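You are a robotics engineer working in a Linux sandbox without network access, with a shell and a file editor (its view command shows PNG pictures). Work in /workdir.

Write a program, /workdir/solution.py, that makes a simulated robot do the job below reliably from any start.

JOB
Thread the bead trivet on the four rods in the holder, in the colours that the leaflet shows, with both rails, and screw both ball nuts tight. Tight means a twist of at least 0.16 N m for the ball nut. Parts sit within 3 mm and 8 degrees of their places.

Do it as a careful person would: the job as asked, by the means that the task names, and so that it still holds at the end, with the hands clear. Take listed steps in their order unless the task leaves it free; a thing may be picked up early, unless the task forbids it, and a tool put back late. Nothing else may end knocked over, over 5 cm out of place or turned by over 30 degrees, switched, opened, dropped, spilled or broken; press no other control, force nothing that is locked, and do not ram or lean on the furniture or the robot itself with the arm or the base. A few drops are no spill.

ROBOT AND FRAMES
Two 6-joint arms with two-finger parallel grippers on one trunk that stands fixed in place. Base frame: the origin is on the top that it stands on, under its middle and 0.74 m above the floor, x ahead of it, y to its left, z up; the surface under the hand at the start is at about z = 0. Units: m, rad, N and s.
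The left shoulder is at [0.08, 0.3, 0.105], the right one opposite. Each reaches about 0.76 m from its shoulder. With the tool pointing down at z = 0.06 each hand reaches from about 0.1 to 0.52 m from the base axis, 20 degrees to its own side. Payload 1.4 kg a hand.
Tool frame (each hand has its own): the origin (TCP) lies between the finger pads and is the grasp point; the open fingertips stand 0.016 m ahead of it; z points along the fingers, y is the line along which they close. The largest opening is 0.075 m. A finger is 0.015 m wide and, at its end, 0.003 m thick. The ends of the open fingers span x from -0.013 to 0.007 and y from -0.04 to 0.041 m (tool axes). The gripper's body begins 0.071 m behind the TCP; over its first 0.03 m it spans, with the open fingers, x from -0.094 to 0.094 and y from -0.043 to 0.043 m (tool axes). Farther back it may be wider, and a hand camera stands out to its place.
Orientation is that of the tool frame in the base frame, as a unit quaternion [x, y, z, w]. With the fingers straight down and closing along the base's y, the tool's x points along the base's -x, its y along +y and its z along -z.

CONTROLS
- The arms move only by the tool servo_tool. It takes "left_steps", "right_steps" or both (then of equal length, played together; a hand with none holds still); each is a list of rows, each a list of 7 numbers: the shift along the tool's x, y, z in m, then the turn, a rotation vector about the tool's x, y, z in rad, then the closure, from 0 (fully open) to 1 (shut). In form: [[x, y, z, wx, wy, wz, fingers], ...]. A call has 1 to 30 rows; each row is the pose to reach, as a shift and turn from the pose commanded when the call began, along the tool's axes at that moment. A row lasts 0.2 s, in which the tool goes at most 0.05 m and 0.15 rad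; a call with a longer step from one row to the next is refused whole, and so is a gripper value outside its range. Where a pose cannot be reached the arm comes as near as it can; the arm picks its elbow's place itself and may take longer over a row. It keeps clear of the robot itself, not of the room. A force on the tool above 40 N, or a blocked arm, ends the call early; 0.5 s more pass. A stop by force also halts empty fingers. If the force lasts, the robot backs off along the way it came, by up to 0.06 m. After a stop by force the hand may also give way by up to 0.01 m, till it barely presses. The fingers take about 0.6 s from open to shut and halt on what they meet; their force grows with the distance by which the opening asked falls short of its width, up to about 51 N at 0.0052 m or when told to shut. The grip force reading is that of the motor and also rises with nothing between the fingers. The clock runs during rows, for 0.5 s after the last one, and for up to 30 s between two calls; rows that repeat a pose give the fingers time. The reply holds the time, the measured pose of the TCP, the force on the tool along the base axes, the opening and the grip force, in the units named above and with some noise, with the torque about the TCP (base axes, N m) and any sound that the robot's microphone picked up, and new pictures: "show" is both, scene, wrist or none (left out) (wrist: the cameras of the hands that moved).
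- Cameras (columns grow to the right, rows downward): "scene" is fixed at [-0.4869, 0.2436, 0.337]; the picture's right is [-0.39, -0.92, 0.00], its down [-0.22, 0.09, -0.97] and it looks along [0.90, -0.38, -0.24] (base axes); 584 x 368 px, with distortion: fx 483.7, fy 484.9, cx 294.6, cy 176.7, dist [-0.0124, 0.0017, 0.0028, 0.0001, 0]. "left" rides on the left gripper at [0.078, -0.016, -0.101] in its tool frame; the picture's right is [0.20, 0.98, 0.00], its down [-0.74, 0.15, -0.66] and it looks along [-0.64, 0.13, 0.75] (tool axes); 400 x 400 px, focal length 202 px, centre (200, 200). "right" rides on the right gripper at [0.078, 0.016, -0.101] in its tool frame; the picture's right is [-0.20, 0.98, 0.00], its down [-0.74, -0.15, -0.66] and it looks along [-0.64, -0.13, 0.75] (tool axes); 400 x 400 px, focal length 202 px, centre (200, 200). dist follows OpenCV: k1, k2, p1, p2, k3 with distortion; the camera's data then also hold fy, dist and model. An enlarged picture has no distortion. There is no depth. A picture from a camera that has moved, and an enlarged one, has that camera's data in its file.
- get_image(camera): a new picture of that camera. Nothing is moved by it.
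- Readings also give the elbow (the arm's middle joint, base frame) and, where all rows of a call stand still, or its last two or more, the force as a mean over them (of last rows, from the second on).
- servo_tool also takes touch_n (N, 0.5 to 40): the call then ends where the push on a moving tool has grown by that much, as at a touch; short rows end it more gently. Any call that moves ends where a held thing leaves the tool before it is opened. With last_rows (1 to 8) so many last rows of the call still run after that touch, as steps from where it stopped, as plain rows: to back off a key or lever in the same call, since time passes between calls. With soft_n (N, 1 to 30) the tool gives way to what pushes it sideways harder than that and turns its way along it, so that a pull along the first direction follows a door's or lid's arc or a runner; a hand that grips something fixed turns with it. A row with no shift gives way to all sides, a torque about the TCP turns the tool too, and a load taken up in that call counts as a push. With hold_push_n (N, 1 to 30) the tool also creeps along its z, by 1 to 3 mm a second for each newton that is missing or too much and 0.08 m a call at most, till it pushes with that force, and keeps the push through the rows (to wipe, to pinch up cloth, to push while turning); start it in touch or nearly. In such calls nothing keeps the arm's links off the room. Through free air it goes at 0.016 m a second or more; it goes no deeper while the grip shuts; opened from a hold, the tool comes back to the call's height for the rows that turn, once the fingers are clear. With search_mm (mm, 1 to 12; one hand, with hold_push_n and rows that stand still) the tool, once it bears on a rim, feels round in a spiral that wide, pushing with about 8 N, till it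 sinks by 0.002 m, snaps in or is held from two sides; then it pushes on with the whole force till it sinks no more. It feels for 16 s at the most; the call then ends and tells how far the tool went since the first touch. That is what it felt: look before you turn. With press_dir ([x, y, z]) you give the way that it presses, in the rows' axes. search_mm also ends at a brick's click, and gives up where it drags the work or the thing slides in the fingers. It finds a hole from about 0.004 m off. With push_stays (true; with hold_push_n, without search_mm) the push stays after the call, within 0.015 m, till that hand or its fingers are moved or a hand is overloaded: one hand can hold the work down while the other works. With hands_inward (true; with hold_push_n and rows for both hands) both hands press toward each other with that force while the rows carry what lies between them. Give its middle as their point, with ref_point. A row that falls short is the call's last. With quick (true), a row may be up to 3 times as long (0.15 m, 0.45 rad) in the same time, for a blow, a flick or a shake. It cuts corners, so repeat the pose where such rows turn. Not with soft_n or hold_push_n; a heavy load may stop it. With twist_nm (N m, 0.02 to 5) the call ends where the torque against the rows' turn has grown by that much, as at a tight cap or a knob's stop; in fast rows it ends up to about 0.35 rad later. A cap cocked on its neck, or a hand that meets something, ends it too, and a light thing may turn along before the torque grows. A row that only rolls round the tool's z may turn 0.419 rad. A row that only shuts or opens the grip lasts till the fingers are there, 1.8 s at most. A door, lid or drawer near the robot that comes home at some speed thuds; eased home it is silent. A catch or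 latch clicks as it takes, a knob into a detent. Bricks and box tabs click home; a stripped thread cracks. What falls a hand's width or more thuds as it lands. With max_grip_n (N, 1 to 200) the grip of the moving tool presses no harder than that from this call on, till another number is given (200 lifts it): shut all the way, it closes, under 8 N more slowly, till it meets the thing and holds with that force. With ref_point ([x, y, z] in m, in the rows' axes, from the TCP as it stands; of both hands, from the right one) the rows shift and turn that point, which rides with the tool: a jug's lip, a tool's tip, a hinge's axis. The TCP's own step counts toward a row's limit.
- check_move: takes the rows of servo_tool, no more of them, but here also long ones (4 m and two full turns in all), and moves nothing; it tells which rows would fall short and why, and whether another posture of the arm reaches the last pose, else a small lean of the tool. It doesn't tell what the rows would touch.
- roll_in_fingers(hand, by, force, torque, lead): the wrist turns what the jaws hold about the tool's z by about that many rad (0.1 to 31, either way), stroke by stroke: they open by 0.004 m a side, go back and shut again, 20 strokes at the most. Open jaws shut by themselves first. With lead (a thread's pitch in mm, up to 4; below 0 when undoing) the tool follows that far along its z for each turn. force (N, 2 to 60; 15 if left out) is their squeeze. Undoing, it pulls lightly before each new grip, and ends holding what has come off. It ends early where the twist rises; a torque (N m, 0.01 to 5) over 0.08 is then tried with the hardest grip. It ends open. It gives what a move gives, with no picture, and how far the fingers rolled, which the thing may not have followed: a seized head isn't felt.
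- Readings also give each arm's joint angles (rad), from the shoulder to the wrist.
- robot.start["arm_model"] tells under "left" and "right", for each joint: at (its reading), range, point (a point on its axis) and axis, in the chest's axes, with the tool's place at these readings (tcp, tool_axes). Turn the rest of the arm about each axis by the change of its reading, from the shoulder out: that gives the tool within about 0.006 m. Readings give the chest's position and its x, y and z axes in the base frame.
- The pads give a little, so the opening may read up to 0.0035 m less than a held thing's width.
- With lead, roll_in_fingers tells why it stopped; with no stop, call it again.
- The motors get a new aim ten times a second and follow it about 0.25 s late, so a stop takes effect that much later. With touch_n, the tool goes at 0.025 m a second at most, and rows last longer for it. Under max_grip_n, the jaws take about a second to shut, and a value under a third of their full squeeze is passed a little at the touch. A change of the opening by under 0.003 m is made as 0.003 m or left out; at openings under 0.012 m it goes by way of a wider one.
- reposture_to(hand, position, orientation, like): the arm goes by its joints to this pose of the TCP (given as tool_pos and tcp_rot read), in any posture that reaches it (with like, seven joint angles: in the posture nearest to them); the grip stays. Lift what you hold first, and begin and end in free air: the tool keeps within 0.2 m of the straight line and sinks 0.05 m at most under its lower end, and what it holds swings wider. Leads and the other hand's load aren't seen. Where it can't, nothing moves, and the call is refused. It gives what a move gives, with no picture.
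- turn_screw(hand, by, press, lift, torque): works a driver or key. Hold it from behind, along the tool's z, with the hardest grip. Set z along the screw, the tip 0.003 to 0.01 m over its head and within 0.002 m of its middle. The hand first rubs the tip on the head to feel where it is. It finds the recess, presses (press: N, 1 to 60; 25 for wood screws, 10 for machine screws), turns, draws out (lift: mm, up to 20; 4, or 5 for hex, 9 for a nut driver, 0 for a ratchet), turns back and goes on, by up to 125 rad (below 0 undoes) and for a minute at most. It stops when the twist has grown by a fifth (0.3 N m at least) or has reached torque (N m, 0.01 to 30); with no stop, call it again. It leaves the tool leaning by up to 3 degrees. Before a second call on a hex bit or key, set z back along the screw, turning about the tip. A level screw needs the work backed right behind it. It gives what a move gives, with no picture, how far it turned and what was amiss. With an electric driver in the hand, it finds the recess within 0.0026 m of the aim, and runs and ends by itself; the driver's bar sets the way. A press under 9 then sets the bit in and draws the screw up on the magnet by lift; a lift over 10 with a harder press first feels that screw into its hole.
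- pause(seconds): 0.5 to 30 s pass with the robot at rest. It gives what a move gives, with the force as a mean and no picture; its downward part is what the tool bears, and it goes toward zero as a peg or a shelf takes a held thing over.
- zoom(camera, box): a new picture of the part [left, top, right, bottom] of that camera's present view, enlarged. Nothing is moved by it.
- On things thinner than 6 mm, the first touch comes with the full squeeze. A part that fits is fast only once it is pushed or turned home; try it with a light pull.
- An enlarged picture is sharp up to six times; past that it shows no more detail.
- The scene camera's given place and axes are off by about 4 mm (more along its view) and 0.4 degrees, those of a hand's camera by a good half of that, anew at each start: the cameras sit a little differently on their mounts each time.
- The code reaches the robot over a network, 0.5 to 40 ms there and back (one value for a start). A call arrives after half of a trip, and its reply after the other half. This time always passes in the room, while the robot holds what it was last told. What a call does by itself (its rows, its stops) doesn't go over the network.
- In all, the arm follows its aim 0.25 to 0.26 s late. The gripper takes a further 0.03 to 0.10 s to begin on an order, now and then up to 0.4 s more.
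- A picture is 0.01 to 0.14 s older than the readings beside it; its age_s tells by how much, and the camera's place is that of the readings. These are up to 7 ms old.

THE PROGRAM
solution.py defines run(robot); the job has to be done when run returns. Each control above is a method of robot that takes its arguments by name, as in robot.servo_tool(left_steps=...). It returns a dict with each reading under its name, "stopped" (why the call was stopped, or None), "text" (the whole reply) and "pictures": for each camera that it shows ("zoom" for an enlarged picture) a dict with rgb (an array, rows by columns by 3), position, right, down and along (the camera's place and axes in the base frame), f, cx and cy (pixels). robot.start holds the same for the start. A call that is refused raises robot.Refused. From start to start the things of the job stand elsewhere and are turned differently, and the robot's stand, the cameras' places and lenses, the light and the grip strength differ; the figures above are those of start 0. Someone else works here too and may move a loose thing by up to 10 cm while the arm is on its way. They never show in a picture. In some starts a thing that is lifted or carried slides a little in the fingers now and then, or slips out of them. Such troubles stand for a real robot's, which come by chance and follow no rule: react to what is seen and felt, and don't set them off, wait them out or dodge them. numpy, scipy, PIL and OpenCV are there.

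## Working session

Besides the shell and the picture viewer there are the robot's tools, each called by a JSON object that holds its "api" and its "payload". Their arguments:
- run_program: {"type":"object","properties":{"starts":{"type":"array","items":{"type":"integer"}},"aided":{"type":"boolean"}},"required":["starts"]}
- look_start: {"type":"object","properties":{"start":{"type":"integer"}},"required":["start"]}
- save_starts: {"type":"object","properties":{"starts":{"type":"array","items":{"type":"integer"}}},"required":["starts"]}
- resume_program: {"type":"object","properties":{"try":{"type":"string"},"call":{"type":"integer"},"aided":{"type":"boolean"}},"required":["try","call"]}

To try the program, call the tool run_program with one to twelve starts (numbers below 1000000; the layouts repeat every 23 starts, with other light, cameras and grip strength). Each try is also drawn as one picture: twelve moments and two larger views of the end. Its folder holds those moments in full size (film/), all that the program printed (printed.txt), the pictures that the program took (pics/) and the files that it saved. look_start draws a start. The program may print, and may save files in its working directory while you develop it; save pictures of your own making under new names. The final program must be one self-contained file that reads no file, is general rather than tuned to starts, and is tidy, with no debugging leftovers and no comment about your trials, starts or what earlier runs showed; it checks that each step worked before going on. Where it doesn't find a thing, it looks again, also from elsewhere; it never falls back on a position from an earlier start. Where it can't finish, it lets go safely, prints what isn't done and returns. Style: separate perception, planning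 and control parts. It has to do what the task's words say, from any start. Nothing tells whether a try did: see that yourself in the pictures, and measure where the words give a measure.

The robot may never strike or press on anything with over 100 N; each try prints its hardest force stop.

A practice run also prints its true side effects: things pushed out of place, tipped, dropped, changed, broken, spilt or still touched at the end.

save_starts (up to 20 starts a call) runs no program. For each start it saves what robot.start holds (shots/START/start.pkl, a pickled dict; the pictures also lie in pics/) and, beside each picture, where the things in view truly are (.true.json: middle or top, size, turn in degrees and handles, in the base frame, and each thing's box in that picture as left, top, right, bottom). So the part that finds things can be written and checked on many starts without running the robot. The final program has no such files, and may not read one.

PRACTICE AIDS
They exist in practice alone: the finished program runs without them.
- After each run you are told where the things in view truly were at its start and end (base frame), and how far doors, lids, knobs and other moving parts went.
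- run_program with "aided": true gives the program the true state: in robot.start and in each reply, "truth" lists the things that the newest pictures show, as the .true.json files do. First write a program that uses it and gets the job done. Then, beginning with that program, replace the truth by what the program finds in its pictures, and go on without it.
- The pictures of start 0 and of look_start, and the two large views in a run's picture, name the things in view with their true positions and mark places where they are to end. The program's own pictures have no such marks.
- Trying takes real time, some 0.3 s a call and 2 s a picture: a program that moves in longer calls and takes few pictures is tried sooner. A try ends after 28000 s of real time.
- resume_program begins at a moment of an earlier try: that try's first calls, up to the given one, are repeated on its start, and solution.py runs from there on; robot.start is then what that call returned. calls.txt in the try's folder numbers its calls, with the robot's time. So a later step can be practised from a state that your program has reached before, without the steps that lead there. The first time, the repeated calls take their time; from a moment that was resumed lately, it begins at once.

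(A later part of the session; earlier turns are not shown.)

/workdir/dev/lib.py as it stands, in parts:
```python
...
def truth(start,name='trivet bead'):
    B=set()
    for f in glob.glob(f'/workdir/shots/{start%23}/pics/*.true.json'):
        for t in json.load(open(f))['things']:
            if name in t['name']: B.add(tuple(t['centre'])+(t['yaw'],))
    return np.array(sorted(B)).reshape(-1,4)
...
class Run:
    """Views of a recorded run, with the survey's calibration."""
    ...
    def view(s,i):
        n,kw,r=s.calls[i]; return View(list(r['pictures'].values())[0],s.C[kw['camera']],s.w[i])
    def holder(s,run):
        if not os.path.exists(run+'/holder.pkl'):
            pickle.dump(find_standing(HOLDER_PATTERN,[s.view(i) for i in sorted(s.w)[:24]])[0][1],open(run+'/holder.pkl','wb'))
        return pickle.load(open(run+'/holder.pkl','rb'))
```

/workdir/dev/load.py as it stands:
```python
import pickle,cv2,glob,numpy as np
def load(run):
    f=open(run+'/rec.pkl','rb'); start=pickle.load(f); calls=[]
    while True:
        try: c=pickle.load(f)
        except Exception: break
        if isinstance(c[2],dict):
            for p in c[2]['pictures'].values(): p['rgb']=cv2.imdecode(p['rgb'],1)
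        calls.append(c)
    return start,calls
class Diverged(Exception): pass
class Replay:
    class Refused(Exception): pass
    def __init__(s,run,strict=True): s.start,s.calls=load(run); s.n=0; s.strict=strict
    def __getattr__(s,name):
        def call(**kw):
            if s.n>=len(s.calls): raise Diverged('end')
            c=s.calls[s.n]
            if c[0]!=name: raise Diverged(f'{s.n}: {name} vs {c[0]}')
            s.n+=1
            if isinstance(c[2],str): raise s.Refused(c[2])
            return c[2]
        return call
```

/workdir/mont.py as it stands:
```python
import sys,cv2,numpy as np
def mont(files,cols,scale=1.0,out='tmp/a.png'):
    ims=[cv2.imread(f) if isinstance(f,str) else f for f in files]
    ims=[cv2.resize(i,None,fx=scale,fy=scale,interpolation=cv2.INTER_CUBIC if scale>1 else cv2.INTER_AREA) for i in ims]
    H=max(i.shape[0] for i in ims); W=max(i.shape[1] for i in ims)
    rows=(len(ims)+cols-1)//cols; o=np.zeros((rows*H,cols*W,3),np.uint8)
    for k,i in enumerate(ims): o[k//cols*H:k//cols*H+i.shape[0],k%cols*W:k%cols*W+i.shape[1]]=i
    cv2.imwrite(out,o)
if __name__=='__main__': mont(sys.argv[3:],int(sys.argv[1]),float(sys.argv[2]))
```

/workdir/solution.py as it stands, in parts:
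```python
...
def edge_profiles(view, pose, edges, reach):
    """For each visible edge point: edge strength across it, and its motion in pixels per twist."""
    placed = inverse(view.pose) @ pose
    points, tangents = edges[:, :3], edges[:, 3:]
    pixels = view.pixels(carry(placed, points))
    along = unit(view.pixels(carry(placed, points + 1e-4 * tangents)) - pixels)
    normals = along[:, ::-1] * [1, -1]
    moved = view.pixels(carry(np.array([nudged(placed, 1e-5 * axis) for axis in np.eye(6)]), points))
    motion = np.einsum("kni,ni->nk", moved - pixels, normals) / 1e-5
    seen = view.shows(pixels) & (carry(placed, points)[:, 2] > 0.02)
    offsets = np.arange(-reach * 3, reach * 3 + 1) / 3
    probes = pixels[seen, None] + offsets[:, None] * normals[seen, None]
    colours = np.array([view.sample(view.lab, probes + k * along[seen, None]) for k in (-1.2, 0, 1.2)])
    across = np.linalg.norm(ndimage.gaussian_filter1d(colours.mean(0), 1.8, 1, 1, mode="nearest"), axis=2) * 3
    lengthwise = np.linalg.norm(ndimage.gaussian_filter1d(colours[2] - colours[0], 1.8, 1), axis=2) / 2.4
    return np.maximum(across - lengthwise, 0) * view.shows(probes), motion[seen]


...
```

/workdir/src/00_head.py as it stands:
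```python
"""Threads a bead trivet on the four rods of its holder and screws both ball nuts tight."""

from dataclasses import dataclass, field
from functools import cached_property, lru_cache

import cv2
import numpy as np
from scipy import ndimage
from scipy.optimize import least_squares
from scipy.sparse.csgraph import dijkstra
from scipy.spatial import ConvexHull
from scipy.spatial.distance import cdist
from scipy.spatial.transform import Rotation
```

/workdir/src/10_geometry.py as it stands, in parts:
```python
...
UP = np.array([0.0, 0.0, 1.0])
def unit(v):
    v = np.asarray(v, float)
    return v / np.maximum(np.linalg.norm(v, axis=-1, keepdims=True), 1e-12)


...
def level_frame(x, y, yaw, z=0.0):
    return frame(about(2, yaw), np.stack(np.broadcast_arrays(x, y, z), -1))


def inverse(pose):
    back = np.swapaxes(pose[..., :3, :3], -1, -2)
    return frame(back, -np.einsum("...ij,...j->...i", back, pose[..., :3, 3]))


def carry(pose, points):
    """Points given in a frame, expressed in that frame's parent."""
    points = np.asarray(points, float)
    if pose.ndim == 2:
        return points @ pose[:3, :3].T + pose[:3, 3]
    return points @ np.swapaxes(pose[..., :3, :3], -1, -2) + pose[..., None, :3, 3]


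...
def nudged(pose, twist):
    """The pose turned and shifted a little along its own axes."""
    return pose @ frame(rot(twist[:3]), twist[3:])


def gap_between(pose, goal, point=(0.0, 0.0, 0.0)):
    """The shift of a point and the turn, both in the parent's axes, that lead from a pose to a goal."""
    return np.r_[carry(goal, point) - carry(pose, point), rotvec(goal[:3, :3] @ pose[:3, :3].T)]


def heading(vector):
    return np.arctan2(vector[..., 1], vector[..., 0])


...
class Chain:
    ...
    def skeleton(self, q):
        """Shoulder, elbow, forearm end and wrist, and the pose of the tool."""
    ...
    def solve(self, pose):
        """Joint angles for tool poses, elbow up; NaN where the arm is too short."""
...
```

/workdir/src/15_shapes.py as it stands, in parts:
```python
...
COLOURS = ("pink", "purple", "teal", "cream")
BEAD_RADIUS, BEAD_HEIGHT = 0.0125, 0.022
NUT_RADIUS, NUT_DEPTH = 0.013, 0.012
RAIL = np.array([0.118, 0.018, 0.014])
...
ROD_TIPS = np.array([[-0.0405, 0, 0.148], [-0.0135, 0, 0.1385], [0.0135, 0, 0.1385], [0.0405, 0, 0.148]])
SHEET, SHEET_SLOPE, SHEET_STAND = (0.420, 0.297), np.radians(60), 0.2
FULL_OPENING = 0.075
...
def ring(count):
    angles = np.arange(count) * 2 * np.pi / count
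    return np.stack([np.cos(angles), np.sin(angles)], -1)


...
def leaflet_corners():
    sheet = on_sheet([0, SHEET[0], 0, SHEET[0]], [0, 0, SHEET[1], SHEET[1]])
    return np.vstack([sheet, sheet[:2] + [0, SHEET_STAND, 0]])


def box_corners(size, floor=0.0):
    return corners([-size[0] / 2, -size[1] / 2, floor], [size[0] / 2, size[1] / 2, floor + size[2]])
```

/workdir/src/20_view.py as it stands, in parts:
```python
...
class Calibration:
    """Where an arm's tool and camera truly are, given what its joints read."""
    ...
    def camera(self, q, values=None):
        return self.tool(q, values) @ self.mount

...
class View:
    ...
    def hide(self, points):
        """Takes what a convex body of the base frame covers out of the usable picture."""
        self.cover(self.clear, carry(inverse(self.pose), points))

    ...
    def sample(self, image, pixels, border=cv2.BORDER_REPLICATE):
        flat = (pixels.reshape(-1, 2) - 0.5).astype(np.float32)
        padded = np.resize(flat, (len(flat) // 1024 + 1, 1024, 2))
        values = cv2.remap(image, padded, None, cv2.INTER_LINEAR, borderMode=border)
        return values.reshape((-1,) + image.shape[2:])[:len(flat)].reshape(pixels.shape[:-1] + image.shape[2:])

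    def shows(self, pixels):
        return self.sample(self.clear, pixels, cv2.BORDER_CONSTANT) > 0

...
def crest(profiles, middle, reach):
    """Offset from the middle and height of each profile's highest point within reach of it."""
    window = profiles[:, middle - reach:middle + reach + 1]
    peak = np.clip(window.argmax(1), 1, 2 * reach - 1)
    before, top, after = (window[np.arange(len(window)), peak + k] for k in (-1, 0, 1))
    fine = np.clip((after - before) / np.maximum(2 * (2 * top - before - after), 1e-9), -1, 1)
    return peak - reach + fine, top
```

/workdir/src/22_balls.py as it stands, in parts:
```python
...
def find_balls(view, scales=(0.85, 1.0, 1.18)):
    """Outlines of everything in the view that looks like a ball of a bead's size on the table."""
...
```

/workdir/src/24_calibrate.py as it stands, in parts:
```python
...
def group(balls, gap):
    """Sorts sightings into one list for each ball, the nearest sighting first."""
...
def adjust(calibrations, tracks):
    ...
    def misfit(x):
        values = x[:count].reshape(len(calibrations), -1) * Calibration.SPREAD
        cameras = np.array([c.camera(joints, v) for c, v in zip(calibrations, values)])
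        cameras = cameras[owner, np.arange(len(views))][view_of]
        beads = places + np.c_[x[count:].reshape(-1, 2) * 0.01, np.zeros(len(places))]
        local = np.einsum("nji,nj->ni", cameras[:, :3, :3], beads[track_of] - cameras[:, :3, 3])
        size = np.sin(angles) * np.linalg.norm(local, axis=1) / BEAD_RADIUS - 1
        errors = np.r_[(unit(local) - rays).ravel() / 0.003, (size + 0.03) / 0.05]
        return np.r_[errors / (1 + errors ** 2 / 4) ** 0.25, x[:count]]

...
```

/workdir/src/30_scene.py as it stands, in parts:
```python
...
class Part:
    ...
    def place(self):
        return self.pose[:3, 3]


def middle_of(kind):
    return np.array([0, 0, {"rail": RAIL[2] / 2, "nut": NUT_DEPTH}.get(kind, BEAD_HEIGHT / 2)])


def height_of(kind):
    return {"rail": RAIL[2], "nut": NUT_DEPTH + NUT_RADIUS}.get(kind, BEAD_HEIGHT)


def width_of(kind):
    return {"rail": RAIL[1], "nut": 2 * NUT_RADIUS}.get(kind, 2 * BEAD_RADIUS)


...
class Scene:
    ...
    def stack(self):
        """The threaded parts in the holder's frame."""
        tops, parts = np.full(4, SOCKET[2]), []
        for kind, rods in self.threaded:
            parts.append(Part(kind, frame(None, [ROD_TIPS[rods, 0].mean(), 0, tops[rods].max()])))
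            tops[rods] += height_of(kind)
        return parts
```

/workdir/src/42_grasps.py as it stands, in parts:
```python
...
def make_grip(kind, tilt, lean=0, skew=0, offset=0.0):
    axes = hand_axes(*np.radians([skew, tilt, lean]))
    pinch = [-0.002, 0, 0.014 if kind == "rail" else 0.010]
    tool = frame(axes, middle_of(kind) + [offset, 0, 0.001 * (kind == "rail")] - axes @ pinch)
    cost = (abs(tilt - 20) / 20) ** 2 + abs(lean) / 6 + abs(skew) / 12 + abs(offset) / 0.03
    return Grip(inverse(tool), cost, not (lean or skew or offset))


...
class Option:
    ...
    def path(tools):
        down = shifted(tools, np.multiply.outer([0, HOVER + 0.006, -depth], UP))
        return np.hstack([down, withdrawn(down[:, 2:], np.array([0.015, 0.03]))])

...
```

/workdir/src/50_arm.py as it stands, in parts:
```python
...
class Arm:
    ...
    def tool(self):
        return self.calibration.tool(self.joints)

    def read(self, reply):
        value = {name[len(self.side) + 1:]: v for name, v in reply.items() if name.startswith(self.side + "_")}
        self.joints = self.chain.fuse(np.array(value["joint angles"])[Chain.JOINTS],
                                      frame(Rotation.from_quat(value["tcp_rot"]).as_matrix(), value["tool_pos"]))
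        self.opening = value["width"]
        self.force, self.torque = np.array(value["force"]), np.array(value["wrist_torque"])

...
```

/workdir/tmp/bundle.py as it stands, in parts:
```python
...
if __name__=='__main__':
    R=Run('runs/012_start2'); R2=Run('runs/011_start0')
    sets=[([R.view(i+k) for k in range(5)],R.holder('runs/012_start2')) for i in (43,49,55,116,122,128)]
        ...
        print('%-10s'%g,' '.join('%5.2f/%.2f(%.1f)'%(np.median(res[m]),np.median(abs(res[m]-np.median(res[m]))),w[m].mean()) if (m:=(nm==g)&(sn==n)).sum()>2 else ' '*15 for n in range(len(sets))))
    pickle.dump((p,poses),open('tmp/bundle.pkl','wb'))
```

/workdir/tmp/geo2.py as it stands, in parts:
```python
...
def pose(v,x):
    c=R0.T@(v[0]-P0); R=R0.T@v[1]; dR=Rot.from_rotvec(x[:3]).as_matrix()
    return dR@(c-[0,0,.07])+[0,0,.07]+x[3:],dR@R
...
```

```bash
cd /workdir && export PYTHONPATH=$PYTHONPATH:/workdir && python3 - <<'E'
s=open('src/15_shapes.py').read()
old=s[s.index('NUT_RADIUS, NUT_DEPTH'):s.index('SHEET, SHEET_SLOPE')]
new='''NUT_RADIUS, NUT_DEPTH = 0.013, 0.010
RAIL = np.array([0.1178, 0.018, 0.014])
TRAY_HEIGHT = 0.004
PLATE = np.array([0.1893, 0.0695, 0.0094])
PLATE_FOOT, SCREW, SCREW_RADIUS = 0.002, np.array([0.0838, 0.0, 0.0119]), 0.004
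SOCKET = np.array([0.143, 0.043, 0.024])
ROD_RADIUS, TIP_RADIUS, RAIL_HOLE, PITCH = 0.003, 0.0019, 0.0036, 0.02655
ROD_TIPS = np.c_[(np.arange(4) - 1.5) * PITCH, np.zeros(4), [0.1476, 0.1381, 0.1381, 0.1476]]
'''
s=s.replace(old,new); open('src/15_shapes.py','w').write(s)
E
git init -q . 2>/dev/null; printf 'runs/\nshots/\ntmp/\npics/\nstart0/\n__pycache__/\n' > .gitignore; git add -A >/dev/null 2>&1; git -c user.name=a -c user.email=a@b commit -qm wip
git mv src/30_scene.py src/17_scene.py
cat > src/28_edges.py <<'E'


# ---------------------------------------------------------------- exact poses from edges
# An edge point is a row of seven numbers: its place, the edge's direction and how far it is trusted.

def line(start, end, count, trust=1.0):
    start, end = np.array(start, float), np.array(end, float)
    shares = (np.arange(count)[:, None] + 0.5) / count
    return np.c_[start + shares * (end - start), np.tile(unit(end - start), (count, 1)), np.full(count, trust)]


def loop(points, trust=1.0):
    return np.c_[points, unit(np.roll(points, -1, 0) - np.roll(points, 1, 0)), np.full(len(points), trust)]


def circle(middle, radius, count):
    return loop(middle + radius * np.c_[ring(count), np.zeros(count)])


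def rim(size, height, spacing, eye=None, near=False):
    """The level edges of a box at one height: all four, or only those near or far from the eye."""
    edges = [np.zeros((0, 7))]
    for axis, sign in ((0, -1), (0, 1), (1, -1), (1, 1)):
        middle, run = np.array([0.0, 0.0, height]), np.eye(3)[1 - axis] * (size[1 - axis] / 2 - 0.002)
        middle[axis] = sign * size[axis] / 2
        if eye is None or (sign * eye[axis] > size[axis] / 2) == near:
            edges.append(line(middle - run, middle + run, max(5, int(size[1 - axis] / spacing))))
    return np.vstack(edges)


def ball_edges(kind, eye, count=72):
    """The outline of a bead or nut, whose flat ends cut into the sphere."""
    middle, radius = middle_of(kind), width_of(kind) / 2
    sight = eye - middle
    share = radius / np.linalg.norm(sight)
    first = unit(np.cross(sight, [1e-3, 0.0, 1.0]))
    spokes = ring(count) @ np.array([first, np.cross(unit(sight), first)])
    points = radius * (share * unit(sight) + np.sqrt(max(1 - share ** 2, 0.0)) * spokes)
    height = np.clip(points[:, 2], -middle[2], height_of(kind) - middle[2])
    across = unit(points[:, :2]) * np.sqrt(np.maximum(radius ** 2 - height ** 2, 0.0))[:, None]
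    return loop(middle + np.c_[across, height])


def rail_edges(eye):
    holes = [circle([x, 0, RAIL[2]], RAIL_HOLE, 12) for x in ROD_TIPS[:, 0]]
    return np.vstack([rim(RAIL, RAIL[2], 0.004), rim(RAIL, 0.0, 0.008, eye, near=True)] + holes)


def part_edges(kind, eye):
    return rail_edges(eye) if kind == "rail" else ball_edges(kind, eye)


def leaflet_edges(_eye):
    c = leaflet_corners()
    return np.vstack([line(c[0], c[1], 30), line(c[0], c[2], 20), line(c[1], c[3], 20), line(c[2], c[3], 20)])


def holder_edges(stack, eye):
    """The edges of the holder, its rods and the parts on them that show from the eye's place."""
    edges = [rim(PLATE, PLATE[2], 0.006, eye), rim(PLATE, PLATE_FOOT, 0.006, eye, near=True),
             rim(RAIL, SOCKET[2], 0.006)]
    edges += [circle(SCREW * [sign, 1, 1], SCREW_RADIUS, 12) for sign in (-1, 1)]
    for tip in ROD_TIPS:
        away = unit((tip - eye) * [1, 1, 0])
        for side in np.outer([-1, 1], np.cross(UP, away)) * ROD_RADIUS:
            edges.append(line(tip + side - 0.003 * UP, tip + side - 0.033 * UP, 10))
            edges.append(line(tip + side - 0.033 * UP, tip * [1, 1, 0] + side + 0.03 * UP, 12, 0.7))
        top = circle(tip, TIP_RADIUS, 24)
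        edges.append(top[(top[:, :3] - tip) @ away > 0.7 * TIP_RADIUS])
    for part in stack:
        own = eye - part.place
        loose = rim(RAIL, RAIL[2], 0.006) if part.kind == "rail" else ball_edges(part.kind, own, 16)
        edges.append(np.c_[loose[:, :3] + part.place, loose[:, 3:6], np.full(len(loose), 0.15)])
    edges = np.vstack(edges)
    return edges[~hidden(stack, edges[:, :3], eye)]


def hidden(stack, points, eye):
    """Which points of the holder's frame lie behind or inside its rods, its socket or the stack."""
    sight, slack = eye - points, 0.0003
    covered = behind_box(points, sight, box_corners(SOCKET - 2 * slack))
    for tip in ROD_TIPS:
        share = np.clip(((tip - points) * sight)[:, :2].sum(1) / (sight[:, :2] ** 2).sum(1), 0, 1)
        nearest = points + share[:, None] * sight - tip
        covered |= (np.hypot(*nearest[:, :2].T) < ROD_RADIUS - slack) & (nearest[:, 2] < -slack)
    for part in stack:
        if part.kind == "rail":
            covered |= behind_box(points, sight, box_corners(RAIL - 2 * slack, slack) + part.place)
        else:
            covered |= behind_ball(points, sight, part.middle, width_of(part.kind) / 2 - slack)
    return covered


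def behind_ball(points, sight, middle, radius):
    share = np.clip(((middle - points) * sight).sum(1) / (sight ** 2).sum(1), 0, 1)
    return np.linalg.norm(points + share[:, None] * sight - middle, axis=1) < radius


def behind_box(points, sight, box):
    shares = (np.array([box.min(0), box.max(0)])[:, None] - points) / np.where(sight == 0, 1e-9, sight)
    return np.maximum(shares.min(0).max(1), 0) < np.minimum(shares.max(0).min(1), 1)


def edge_profiles(view, pose, edges, reach):
    """For each visible edge point: edge strength across it, its motion in pixels per twist, its trust."""
    placed = inverse(view.pose) @ pose
    points, tangents = edges[:, :3], edges[:, 3:6]
    pixels = view.pixels(carry(placed, points))
    along = unit(view.pixels(carry(placed, points + 1e-4 * tangents)) - pixels)
    normals = along[:, ::-1] * [1, -1]
    moved = view.pixels(carry(np.array([nudged(placed, 1e-5 * axis) for axis in np.eye(6)]), points))
    motion = np.einsum("kni,ni->nk", moved - pixels, normals) / 1e-5
    seen = view.shows(pixels) & (carry(placed, points)[:, 2] > 0.02)
    offsets = np.arange(-reach * 3, reach * 3 + 1) / 3
    probes = pixels[seen, None] + offsets[:, None] * normals[seen, None]
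    colours = np.array([view.sample(view.lab, probes + k * along[seen, None]) for k in (-2, -1, 0, 1, 2)])
    across = np.linalg.norm(ndimage.gaussian_filter1d(colours.mean(0), 1.8, 1, 1, mode="nearest"), axis=2) * 3
    lengthwise = np.linalg.norm(ndimage.gaussian_filter1d(colours[4] - colours[0], 1.8, 1), axis=2) / 4
    return np.maximum(across - lengthwise, 0) * view.shows(probes), motion[seen], edges[seen, 6]


@dataclass
class Fit:
    """A fitted pose, the share of its visible edges that were found, their number and its covariance."""
    pose: np.ndarray
    support: float
    count: int
    covariance: np.ndarray

    def doubt(self, point):
        """How far off a point of the body may be."""
        motion = np.hstack([np.cross(point, np.eye(3)), np.eye(3)])
        return np.sqrt(np.linalg.eigvalsh(motion @ self.covariance @ motion.T).max())


def fit_edges(views, edges, pose, spread):
    """Fits a body's pose to its edges in the views; spread is how far off it may be, as twists."""
    def profiles(reach):
        now = nudged(pose, scale @ state)
        parts = [edge_profiles(v, now, edges(carry(inverse(now), v.pose[:3, 3])), reach) for v in views]
        strength, motion, trust = (np.concatenate(column) for column in zip(*parts))
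        return strength, motion @ scale, trust

    scale = spread if np.ndim(spread) == 2 else np.diag(spread)[:, np.nonzero(spread)[0]]
    random, state = np.random.default_rng(0), np.zeros(scale.shape[1])
    for width in (1.2, 0.4):
        strength, motion, trust = profiles(40)
        if len(motion) < 12:
            return Fit(pose, 0.0, 0, scale @ scale.T)
        votes = np.sqrt(np.minimum(strength, 12.0))
        middle, cloud = np.zeros_like(state), width * np.eye(len(state))
        for blur in (9.0, 6.0, 4.0, 3.0, 2.0, 1.0):
            tries = middle + random.standard_normal((1500, len(state))) @ cloud
            tries[0] = middle
            cells = np.clip(np.round(tries @ motion.T * 3).astype(int) + 120, 0, 240)
            score = ndimage.gaussian_filter1d(votes, blur, 1)[np.arange(len(motion)), cells].mean(1)
            best = tries[np.argsort(0.01 * ((state + tries) ** 2).sum(1) - score)[:40]]
            middle, cloud = best[:5].mean(0), np.linalg.cholesky(np.cov(best.T) + 1e-6 * np.eye(len(state))).T
        state = state + middle
    for reach in (9, 6, 5):
        strength, motion, trust = profiles(4)
        offsets, height = crest(strength, 12, reach)
        offsets, step = offsets / 3, np.zeros_like(state)
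        sharp = trust * np.minimum(height / 3.0, 1.0) * (np.abs(offsets) < (reach - 1) / 3)
        for _ in range(4):
            weights = sharp / (1 + ((offsets - motion @ step) / 0.6) ** 2) / 0.6 ** 2
            normal = motion.T @ (motion * weights[:, None]) + np.eye(len(state))
            step = np.linalg.solve(normal, motion.T @ (weights * offsets) - state)
        state = state + step
    found = (height > 1.0) & (np.abs(offsets - motion @ step) < 0.9)
    return Fit(nudged(pose, scale @ state), trust @ found / max(trust.sum(), 1.0), len(motion),
               scale @ np.linalg.inv(normal) @ scale.T)
E
python3 - <<'E'
s=open('/workdir/src/17_scene.py').read()
s=s.replace('''        return self.pose[:3, 3]

''','''        return self.pose[:3, 3]

    @property
    def middle(self):
        return carry(self.pose, middle_of(self.kind))

''',1)
open('/workdir/src/17_scene.py','w').write(s)
s=open('/workdir/src/00_head.py').read()
s=s.replace('cached_property, lru_cache','cached_property, lru_cache, partial'); open('/workdir/src/00_head.py','w').write(s)
E
cat > tmp/s3.py <<'E'
import sys; sys.path.insert(0,'dev')
from lib import *
R=Run('runs/011_start0'); H0=R.holder('runs/011_start0')
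def stackof(th): return Scene(None,None,[],th).stack()
ims=[]
for kind,rod,th,idx,pinch in (('pink',0,[],[54,57,63,70,76,80,87,89],[-1.6,-.3,9.4]),('purple',1,[],[104,107,114,121,125,131,137,139],[-1.7,-.3,11]),('purple',2,[('purple',[1])],[154,157,164,170,176,182,189,191],[-5.6,1,11]),('pink',3,[('purple',[1])],[208,211,218,225,231,234,236,238],[-4.3,-.3,9.7]),('cream',0,[('purple',[1]),('pink',[3])],[253,256,262,269,276,283,289,291],[-2,0,10])):
    H=H0; sp=[.012,.012,.02,.006,.006,.005]; print(kind,rod)
    for i in idx:
        if i not in R.w: print('no',i); continue
        z=R.view(i); tool=z.pose@inverse(z.calibration.mount)
        hold=make_grip(kind,20).hold.copy(); hold[:3,3]+=np.array(pinch)/1e3-carry(hold,middle_of(kind))
        t=time.time(); f=fit_edges([z],partial(part_edges,kind),tool@hold,[0,0,0,.003,.003,.003]); c=carry(f.pose,middle_of(kind))
        txt='%d pinch %s sup %.2f n %d d %.2f'%(i,(carry(inverse(tool),c)*1e3).round(2),f.support,f.count,f.doubt(np.zeros(3))*1e3)
        if i!=idx[0]:
            vs=[z]+([R.view(i-1)] if i-1 in R.w else [])
            for v in vs: v.hide(carry(f.pose,ball_edges(kind,carry(inverse(f.pose),v.pose[:3,3]))[:,:3]))
            g=fit_edges(vs,partial(holder_edges,stackof(th)),H,sp); H=g.pose; sp=[.006,.006,.008,.003,.003,.003]
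            txt+=' | sup %.2f n %d d %.2f tip %s rel %s'%(g.support,g.count,g.doubt(ROD_TIPS[rod])*1e3,(carry(H,ROD_TIPS[rod])*1e3).round(1),((carry(inverse(H),c)-ROD_TIPS[rod])*1e3).round(1))
        print(txt,'%.1fs'%(time.time()-t))
E
python3 tmp/s3.py
```

```text
pink 0bash: git: command not found
bash: git: command not found
Traceback (most recent call last):
  File "<stdin>", line 1, in <module>
FileNotFoundError: [Errno 2] No such file or directory: '/workdir/src/17_scene.py'
Traceback (most recent call last):
  File "/workdir/tmp/s3.py", line 12, in <module>
    t=time.time(); f=fit_edges([z],partial(part_edges,kind),tool@hold,[0,0,0,.003,.003,.003]); c=carry(f.pose,middle_of(kind))
                                   ^^^^^^^
NameError: name 'partial' is not defined
```

```bash
cd /workdir && export PYTHONPATH=$PYTHONPATH:/workdir && rm -f .gitignore; mv src/30_scene.py src/17_scene.py; python3 - <<'E'
s=open('/workdir/src/17_scene.py').read()
s=s.replace('''        return self.pose[:3, 3]

''','''        return self.pose[:3, 3]

    @property
    def middle(self):
        return carry(self.pose, middle_of(self.kind))

''',1)
open('/workdir/src/17_scene.py','w').write(s)
s=open('/workdir/src/00_head.py').read()
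s=s.replace('cached_property, lru_cache','cached_property, lru_cache, partial'); open('/workdir/src/00_head.py','w').write(s)
E
python3 tmp/s3.py
```

```text
pink 0
54 pinch [-0.87 -0.01  8.45] sup 0.97 n 38 d 0.15 0.0s
57 pinch [-1.55 -0.19  9.36] sup 0.97 n 38 d 0.25 | sup 0.89 n 400 d 0.15 tip [ 384.1 -132.7  149.8] rel [ 0.5 -3.5 23.5] 0.2s
63 pinch [-1.49 -0.15  9.25] sup 0.87 n 38 d 0.27 | sup 0.90 n 404 d 0.16 tip [ 384.2 -132.5  149.7] rel [-0.3 -0.9 22.8] 0.2s
70 pinch [-1.37 -0.11  9.05] sup 0.84 n 38 d 0.28 | sup 0.90 n 398 d 0.15 tip [ 384.3 -133.1  149.8] rel [-0.1  0.  13.8] 0.2s
76 pinch [-1.33 -0.13  9.01] sup 0.97 n 38 d 0.27 | sup 0.89 n 395 d 0.15 tip [ 384.2 -132.8  150.4] rel [-0.5 -0.6 13.9] 0.2s
80 pinch [-1.46 -0.15  9.23] sup 0.89 n 38 d 0.29 | sup 0.89 n 393 d 0.15 tip [ 383.7 -132.3  150.3] rel [-0.9 -2.  14.1] 0.2s
87 pinch [-1.42 -0.07  9.09] sup 0.76 n 37 d 0.29 | sup 0.75 n 51 d 0.31 tip [ 380.5 -134.7  159.5] rel [ -1.5 -14.4 -15. ] 0.1s
89 pinch [-1.48 -0.08  9.18] sup 0.78 n 37 d 0.28 | sup 0.51 n 55 d 0.49 tip [ 378.3 -136.6  164.3] rel [ -0.6 -14.1 -27.4] 0.1s
purple 1
no 104
107 pinch [-3.43 -0.55 13.63] sup 1.00 n 37 d 0.76 | sup 0.84 n 276 d 0.40 tip [ 363.4 -106.3  140. ] rel [-6.2 -1.4 22.7] 0.1s
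114 pinch [-1.16 -0.16 10.48] sup 0.95 n 37 d 0.26 | sup 0.90 n 394 d 0.21 tip [ 362.  -105.2  141.1] rel [-2.3 -1.1 21.3] 0.2s
121 pinch [-1.19 -0.18 10.49] sup 0.92 n 38 d 0.26 | sup 0.88 n 396 d 0.21 tip [ 361.7 -105.   141. ] rel [-1.4  0.1 13.8] 0.2s
125 pinch [-1.19 -0.17 10.53] sup 0.97 n 38 d 0.25 | sup 0.89 n 402 d 0.22 tip [ 361.8 -105.1  141.7] rel [ 1.5  0.1 14.8] 0.2s
131 pinch [-1.16 -0.15 10.44] sup 1.00 n 37 d 0.25 | sup 0.90 n 395 d 0.21 tip [ 362.4 -106.3  140.6] rel [ 1.1 -1.8 15.3] 0.2s
137 pinch [-1.18 -0.19 10.5 ] sup 0.92 n 38 d 0.26 | sup 0.95 n 111 d 0.29 tip [ 362.4 -106.7  140. ] rel [0.5 0.1 4.4] 0.1s
139 pinch [-1.07 -0.15 10.33] sup 0.95 n 38 d 0.27 | sup 0.86 n 118 d 0.29 tip [ 359.3 -108.3  141.6] rel [ 0.3  0.6 -8. ] 0.1s
purple 2
154 pinch [-4.43  1.22  8.72] sup 0.92 n 37 d 0.19 0.0s
157 pinch [-4.94  1.3   9.34] sup 0.97 n 38 d 0.30 | sup 0.74 n 313 d 0.44 tip [346.  -79.7 147.4] rel [-13.    8.3  20.9] 0.2s
164 pinch [-4.89  1.29  9.28] sup 1.00 n 37 d 0.28 | sup 0.88 n 258 d 0.29 tip [346.4 -79.3 148. ] rel [ 4.5  0.7 24.8] 0.1s
170 pinch [-4.87  1.29  9.25] sup 0.97 n 37 d 0.28 | sup 0.87 n 279 d 0.21 tip [346.2 -80.2 148.7] rel [ 2.8  1.4 19.5] 0.1s
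176 pinch [-4.88  1.29  9.27] sup 0.97 n 37 d 0.28 | sup 0.86 n 279 d 0.25 tip [346.9 -79.7 147.9] rel [ 3.4  1.2 20.8] 0.1s
182 pinch [-4.9  1.3  9.3] sup 1.00 n 37 d 0.28 | sup 0.90 n 265 d 0.29 tip [346.8 -79.4 148. ] rel [ 4.9  0.7 23.6] 0.1s
189 pinch [-4.9   1.3   9.28] sup 0.95 n 38 d 0.28 | sup 0.86 n 71 d 0.31 tip [346.2 -80.6 147. ] rel [ 0.4 -0.8  8.6] 0.1s
191 pinch [-4.89  1.29  9.24] sup 0.76 n 38 d 0.31 | sup 0.79 n 84 d 0.59 tip [346.1 -80.1 147.7] rel [-0.2 -0.2 -6.8] 0.1s
pink 3
208 pinch [-3.82 -0.14  8.22] sup 0.97 n 38 d 0.15 0.0s
211 pinch [-4.26 -0.19  8.76] sup 1.00 n 37 d 0.25 | sup 0.89 n 452 d 0.17 tip [323.7 -72.3 150.9] rel [-5.5 -4.8 25.3] 0.2s
218 pinch [-4.31 -0.19  8.82] sup 0.97 n 37 d 0.26 | sup 0.88 n 464 d 0.17 tip [324.7 -73.5 151. ] rel [ 0.8 -1.5 21.5] 0.2s
225 pinch [-4.3  -0.2   8.81] sup 0.92 n 37 d 0.27 | sup 0.86 n 456 d 0.17 tip [324.6 -74.3 151.4] rel [ 0.6 -2.3 15. ] 0.2s
231 pinch [-4.25 -0.22  8.76] sup 0.95 n 37 d 0.27 | sup 0.87 n 462 d 0.17 tip [324.5 -74.4 151.1] rel [ 0.5 -1.  14.7] 0.3s
234 pinch [-4.14 -0.21  8.64] sup 0.97 n 37 d 0.27 | sup 0.87 n 462 d 0.17 tip [324.7 -74.6 151. ] rel [ 0.5 -0.9 14.8] 0.2s
236 pinch [-3.95 -0.2   8.23] sup 0.84 n 37 d 0.29 | sup 0.97 n 98 d 0.45 tip [326.3 -72.8 150.7] rel [0.2 0.3 5.1] 0.1s
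238 pinch [-3.92 -0.17  8.18] sup 0.95 n 37 d 0.27 | sup 0.96 n 96 d 0.46 tip [324.3 -75.3 151.9] rel [-0.1  0.8 -7.9] 0.1s
cream 0
253 pinch [ 0.46 -0.04  7.61] sup 0.97 n 37 d 0.16 0.0s
256 pinch [-0.15 -0.14  8.42] sup 1.00 n 35 d 0.25 | sup 0.84 n 407 d 0.15 tip [ 383.8 -132.2  150.3] rel [ 1.4 -3.1 26.9] 0.2s
262 pinch [-0.11 -0.14  8.39] sup 1.00 n 35 d 0.25 | sup 0.86 n 424 d 0.16 tip [ 383.8 -132.3  150.5] rel [ 1.3  6.  26.3] 0.2s
269 pinch [ 0.16 -0.15  8.01] sup 0.89 n 36 d 0.29 | sup 0.87 n 421 d 0.15 tip [ 383.7 -132.1  150.4] rel [ 1.4  7.  17.2] 0.2s
276 pinch [-0.11 -0.13  8.39] sup 0.97 n 35 d 0.25 | sup 0.84 n 382 d 0.14 tip [ 383.  -131.1  150.5] rel [ -2.5 -17.1   8.1] 0.2s
283 pinch [-0.1  -0.13  8.38] sup 0.97 n 35 d 0.26 | sup 0.89 n 429 d 0.15 tip [ 383.7 -132.4  149.9] rel [ 3.3  9.2 21.4] 0.2s
289 pinch [0.04 0.   7.87] sup 0.86 n 35 d 0.30 | sup 0.96 n 67 d 0.31 tip [ 385.1 -131.2  152.5] rel [2.  7.  7.8] 0.1s
291 pinch [-0.2  -0.16  8.28] sup 1.00 n 36 d 0.26 | sup 0.90 n 60 d 0.31 tip [ 387.2 -129.9  150.2] rel [2.  6.8 9.5] 0.1s
```

```bash
cd /workdir && export PYTHONPATH=$PYTHONPATH:/workdir && cat > tmp/s4.py <<'E'
import sys; sys.path.insert(0,'dev')
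from lib import *
run='runs/012_start2'
R=Run(run); H0=R.holder(run)
p,poses=pickle.load(open('tmp/bundle.pkl','rb'))
obs=[]
for i,H in zip((43,49,55,116,122,128),poses):
    vs=[R.view(i+k) for k in range(5)]
    f=fit_edges(vs[:1],partial(holder_edges,[]),H,[.015,.015,.03,.004,.004,.004]); f=fit_edges(vs,partial(holder_edges,[]),f.pose,[.003,.003,.005,.001,.001,.001])
    print(i,'%.2f'%f.support,f.pose[:3,3]*1e3,np.degrees(f.pose[:2,2]),np.degrees(heading(f.pose[:3,0])),vs[0].joints); obs.append((vs[0].calibration,vs[0].joints,inverse(vs[0].pose)@f.pose))
balls=[b for i in sorted(R.w)[:24] for b in find_balls(R.view(i)) if b.kind in COLOURS and abs(b.excess)<.15 and b.distance<.65]
tracks=[t for t in group(balls,.018) if len(t)>1]
print(len(tracks),len(balls))
cs=list(R.C.values()); T=truth(2)
def solve(SP,sag,useH=True,bias=0.03):
    sightings=[(b,k) for k,t in enumerate(tracks) for b in t]; rays=np.array([b.ray for b,_ in sightings]); ang=np.array([b.angle for b,_ in sightings]); tk=np.array([k for _,k in sightings]); Q=np.array([b.view.joints for b,_ in sightings]); own=np.array([cs.index(b.view.calibration) for b,_ in sightings]); pl=np.array([t[0].place for t in tracks]); n=len(SP)
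    def cam(c,q,v):
        q=np.array(q)
        if sag:
            pts,tool=c.chain.skeleton(q); r=lambda a,b:np.hypot(*(a-c.chain.foot)[...,:2].T)-np.hypot(*(b-c.chain.foot)[...,:2].T)
            q=q.copy(); q[...,1]+=v[15]*r(pts[...,3,:],pts[...,0,:])/.3; q[...,2]+=v[16]*r(pts[...,3,:],pts[...,1,:])/.3; q[...,3]+=v[17]*r(tool[...,:3,3],pts[...,2,:])/.1
        return c.camera(q,v[:15])
    def mis(x,show=False):
        V=x[:2*n].reshape(2,n)*SP; h=x[2*n:2*n+3]; B=pl+np.c_[x[2*n+3:].reshape(-1,2)*.01,np.zeros(len(pl))]
        cams=np.array([cam(c,Q,v) for c,v in zip(cs,V)])[own,np.arange(len(Q))]
        loc=np.einsum('nji,nj->ni',cams[:,:3,:3],B[tk]-cams[:,:3,3]); size=np.sin(ang)*np.linalg.norm(loc,axis=1)/BEAD_RADIUS-1
        e=np.r_[(unit(loc)-rays).ravel()/.003,(size+bias)/.05]; H=H0@level_frame(h[0]*.01,h[1]*.01,h[2]*.03)
        g=np.array([gap_between(H,cam(c,q,V[cs.index(c)])@L,[0,0,.14]) for c,q,L in obs])
        if show:
            print('ray',np.median(np.linalg.norm(unit(loc)-rays,axis=1))*1e3,'size',np.median(size),np.polyfit(np.linalg.norm(loc,axis=1),size,1)); print((g*1e3).round(1)); print((V*1e3).round(1))
            d=B[:,None,:2]-T[None,:,:2]; k=np.linalg.norm(d,axis=2).argmin(1); d=d[np.arange(len(B)),k]; d=d[np.linalg.norm(d,axis=1)<.025]; print('beads',d.mean(0)*1e3,d.std(0)*1e3,H[:3,3])
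        return np.r_[e/(1+e**2/4)**.25,x[:2*n],(g/np.repeat([.0007,.002],3)).ravel()*useH]
    x0=np.r_[np.ravel([np.r_[c.values,np.zeros(n-15)]/SP for c in cs]),np.zeros(3+2*len(pl))]
    a=least_squares(mis,x0,max_nfev=15); print('cost',a.cost); mis(a.x,True)
S=Calibration.SPREAD.copy()
solve(S,False)
S[9:12]=.01; solve(S,False)
solve(np.r_[S,.01,.01,.01],True)
E
python3 tmp/s4.py
```

```text
43 0.92 [342.5029 -89.3803   0.355 ] [0.6073 1.3357] 91.0825051820805 [0.5712 0.2508 1.3248 1.4035 1.7978 0.8587]
49 0.92 [346.9157 -74.205    0.8077] [ 0.4991 -0.801 ] 91.0712167050363 [ 0.5286  0.1638  1.4529  1.2617  1.5477 -0.0338]
55 0.93 [336.8613 -60.3922   3.2866] [ 1.9578 -2.3606] 90.97636613539304 [ 0.4764  0.2119  1.3739  1.403   1.3043 -0.936 ]
116 0.92 [357.937  -77.3688   5.3278] [-1.0017  0.5892] 90.20487976246814 [ 0.9451  0.7985  0.4941  1.352   1.2494 -0.5923]
122 0.91 [348.4858 -73.7904   5.5533] [0.0555 0.3298] 90.44789553725872 [ 1.0013  0.6819  0.7591  1.1361  1.5389 -0.0808]
128 0.93 [338.9739 -76.8712   3.6108] [1.4175 0.7356] 90.569760117577 [1.0566 0.7865 0.5444 1.2974 1.8328 0.4194]
16 128
cost 153.56281157054647
ray 2.8124011546178713 size -0.03212697216238525 [-0.1403  0.0168]
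[[-0.1  0.4  0.4  2.9  1.6  3.3]
 [ 0.6  0.1  0.1  3.4  3.2  0.2]
 [-0.7  0.3 -0.2  2.3  3.2  0.7]
 [ 1.4  0.2  0.3 -2.2  2.8 -5. ]
 [-0.3  0.4  0.9 -0.5 -0.5  0.4]
 [-0.9 -1.3 -0.1  0.6  1.9  0.5]]
[[ -5.6  12.4  -4.5  60.3  28.8   4.3   1.7   1.1 -59.7  -2.4  -2.7  -1.8  12.9   5.8  -1. ]
 [ 41.2   9.4 -30.9 -58.7  32.3   2.9  10.5   1.3  56.4   2.1   0.9   2.8 -12.9  -5.8   3.3]]
beads [6.1458 3.2968] [3.9081 2.4249] [ 0.3485 -0.0746  0.    ]
cost 151.7125933930737
ray 2.676258037424093 size -0.03218575327324524 [-0.1399  0.0165]
[[-0.   0.3  0.4  3.1  1.6  3.3]
 [ 0.6  0.1  0.1  3.4  3.3  0.1]
 [-0.8  0.2 -0.2  2.2  3.1  0.6]
 [ 1.4  0.2  0.3 -2.2  3.1 -5. ]
 [-0.4  0.4  0.9 -0.4 -0.5  0.5]
 [-0.9 -1.3 -0.1  0.8  1.6  0.5]]
[[ -5.7  11.8  -2.4  59.3  29.    2.6   1.9   0.6 -61.2  -2.7  -2.8  -2.4  12.9   5.8  -1.3]
 [ 41.2  10.3 -35.9 -54.8  32.3   2.3  10.6   1.5  56.9   2.5   0.9   4.3 -12.9  -5.8   3.8]]
beads [6.097  3.2978] [3.8957 2.4269] [ 0.3486 -0.0745  0.    ]
cost 145.56627275650663
ray 2.6693356271441004 size -0.03176575834888906 [-0.1353  0.014 ]
[[-0.   0.4  0.4  2.7  1.8  3.4]
 [ 0.8  0.3  0.5  3.8  2.6  0.2]
 [-0.7  0.1 -0.1  2.3  3.3  0.7]
 [ 1.1 -0.1  0.2 -1.8  2.7 -5.2]
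 [-0.6  0.5  0.6  0.2 -0.   0.4]
 [-0.6 -1.2 -0.2  0.6  2.1  0.4]]
[[ -7.2  -0.3   4.9  52.1  29.1   2.6   2.8   1.6 -60.   -0.6  -2.8   2.1  13.3   5.9   2.5   3.9   0.4   6.2]
 [ 41.3  11.9 -35.3 -52.5  32.3   2.3  10.5   1.3  56.7   2.    1.    2.3 -13.3  -5.9   2.1   6.4 -12.1  -4.7]]
beads [6.0829 3.6097] [4.1672 2.6379] [ 0.3495 -0.0735  0.    ]
```

```bash
cd /workdir && export PYTHONPATH=$PYTHONPATH:/workdir && cat > tmp/s5.py <<'E'
import sys; sys.path.insert(0,'dev')
from lib import *
exec(open('tmp/s4.py').read().split("S=Calibration.SPREAD.copy()")[0].split("run='runs/012_start2'")[1].join(["run='runs/012_start2'",""]))
S=np.r_[.025,.015,.025,.05,.05,.05,np.full(3,.008),np.full(3,.0025),.006,.004,.003]
for c in cs: c.values[3:6]+=0; c.values[6:9]=0
solve(S,False,False)
solve(S,False,True)
solve(np.r_[S,.01,.01,.01],True,True)
S[12:]=.001
solve(np.r_[S,.01,.01,.01],True,True)
E
python3 tmp/s5.py | tail -48
```

```text
116 0.92 [357.937  -77.3688   5.3278] [-1.0017  0.5892] 90.20487976246814 [ 0.9451  0.7985  0.4941  1.352   1.2494 -0.5923]
122 0.91 [348.4858 -73.7904   5.5533] [0.0555 0.3298] 90.44789553725872 [ 1.0013  0.6819  0.7591  1.1361  1.5389 -0.0808]
128 0.93 [338.9739 -76.8712   3.6108] [1.4175 0.7356] 90.569760117577 [1.0566 0.7865 0.5444 1.2974 1.8328 0.4194]
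16 128
cost 76.5372205454148
ray 1.7986723650856424 size -0.03543187555988225 [-0.1274  0.0102]
[[-1320.1  -223.8     1.8     7.7    -6.3  1047.7]
 [-1318.6  -222.7     1.5    16.7     7.3  1044.1]
 [-1320.4  -220.9     1.     11.1    21.4  1044.7]
 [-1317.6  -219.5     1.8    -9.7     7.4  1025. ]
 [-1320.1  -217.5     2.3    -8.5     5.3  1030.1]
 [-1322.3  -218.1     1.2    -6.      9.2  1030.6]]
[[-21.    0.9  -4.2  61.5  21.1  59.5   1.4   3.9  -3.1  -1.4   3.4  -1.4   7.5   6.1  -3.7]
 [ 55.7   8.6 -15.3 -66.1  36.1  50.5  -7.9  -1.1   2.9  -0.1  -3.5   0.2  -7.5  -6.1   5.1]]
beads [6.7305 7.9153] [9.8327 2.9534] [1.6702 0.1503 0.    ]
cost 119.51908147745436
ray 2.7008865074803516 size -0.0319927592430187 [-0.1435  0.0188]
[[-0.1  0.7  0.5  2.9  1.1  3.3]
 [ 0.4  0.1  0.1  3.1  3.4  0.1]
 [-0.6 -0.1 -0.2  1.4  3.6  0.6]
 [ 0.6  0.2 -0.  -1.9  2.6 -5.1]
 [-0.1  0.   0.9 -0.6 -0.6  0.5]
 [-0.2 -0.9 -0.3  0.   1.5  0.5]]
[[-21.8  15.5 -21.1  73.2  29.8  62.6   2.6   1.5  -1.4  -2.1  -0.5   1.1   7.8   6.1  -1.1]
 [ 57.2   7.6 -16.8 -71.   33.2  56.9   9.7   1.2   2.1   1.5  -1.5  -0.2  -7.8  -6.1   3.2]]
beads [7.5661 7.4994] [8.4637 2.4965] [ 0.3497 -0.0702  0.    ]
cost 116.78820919396651
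ray 2.6457733327247253 size -0.032169719264938834 [-0.1412  0.0167]
[[-0.1  0.7  0.6  2.6  1.1  3.3]
 [ 0.7  0.2  0.5  3.4  2.9  0.1]
 [-0.5 -0.2 -0.   1.5  3.7  0.7]
 [ 0.5  0.   0.  -1.6  2.6 -5.1]
 [-0.3  0.1  0.7 -0.2 -0.1  0.5]
 [-0.3 -0.9 -0.3  0.   1.9  0.5]]
[[-23.9   7.  -17.2  70.7  29.9  61.3   3.6   1.9  -1.4  -1.9  -0.4   1.5   8.    5.8  -1.5   1.7   3.5   2. ]
 [ 57.8  12.  -22.1 -65.1  33.2  56.9   9.8   1.    2.1   1.4  -1.5  -0.7  -8.   -5.8   2.    2.8  -8.5  -3.7]]
beads [7.4431 7.9107] [8.8255 2.4658] [ 0.3505 -0.0689  0.    ]
cost 137.00014313075303
ray 2.289540384539802 size -0.03823765272450397 [-0.1521  0.0152]
[[-0.1  1.   0.5  4.   0.9  2.7]
 [ 0.6  0.6  0.2  4.5  3.5 -0.5]
 [-0.7  0.2 -0.2  1.9  4.4  0. ]
 [ 0.9 -0.4  0.2 -2.2  3.6 -4.5]
 [-0.4  0.   0.5  0.1  0.8  1.1]
 [-0.3 -1.4 -0.1 -0.3  1.4  1.1]]
[[-52.9  11.3 -16.7  65.6  30.3  58.3   6.3   0.7  -1.3  -0.6  -0.4   2.5   0.3   3.   -0.6  -5.7  13.3   6.4]
 [ 76.7  15.3 -19.2 -65.5  32.6  52.7   7.6   1.2   2.    1.   -1.4  -1.8  -0.3  -3.    0.4  -4.4  -6.9  -4. ]]
beads [-0.649  14.4166] [12.6361  1.615 ] [ 0.3527 -0.0613  0.    ]
```

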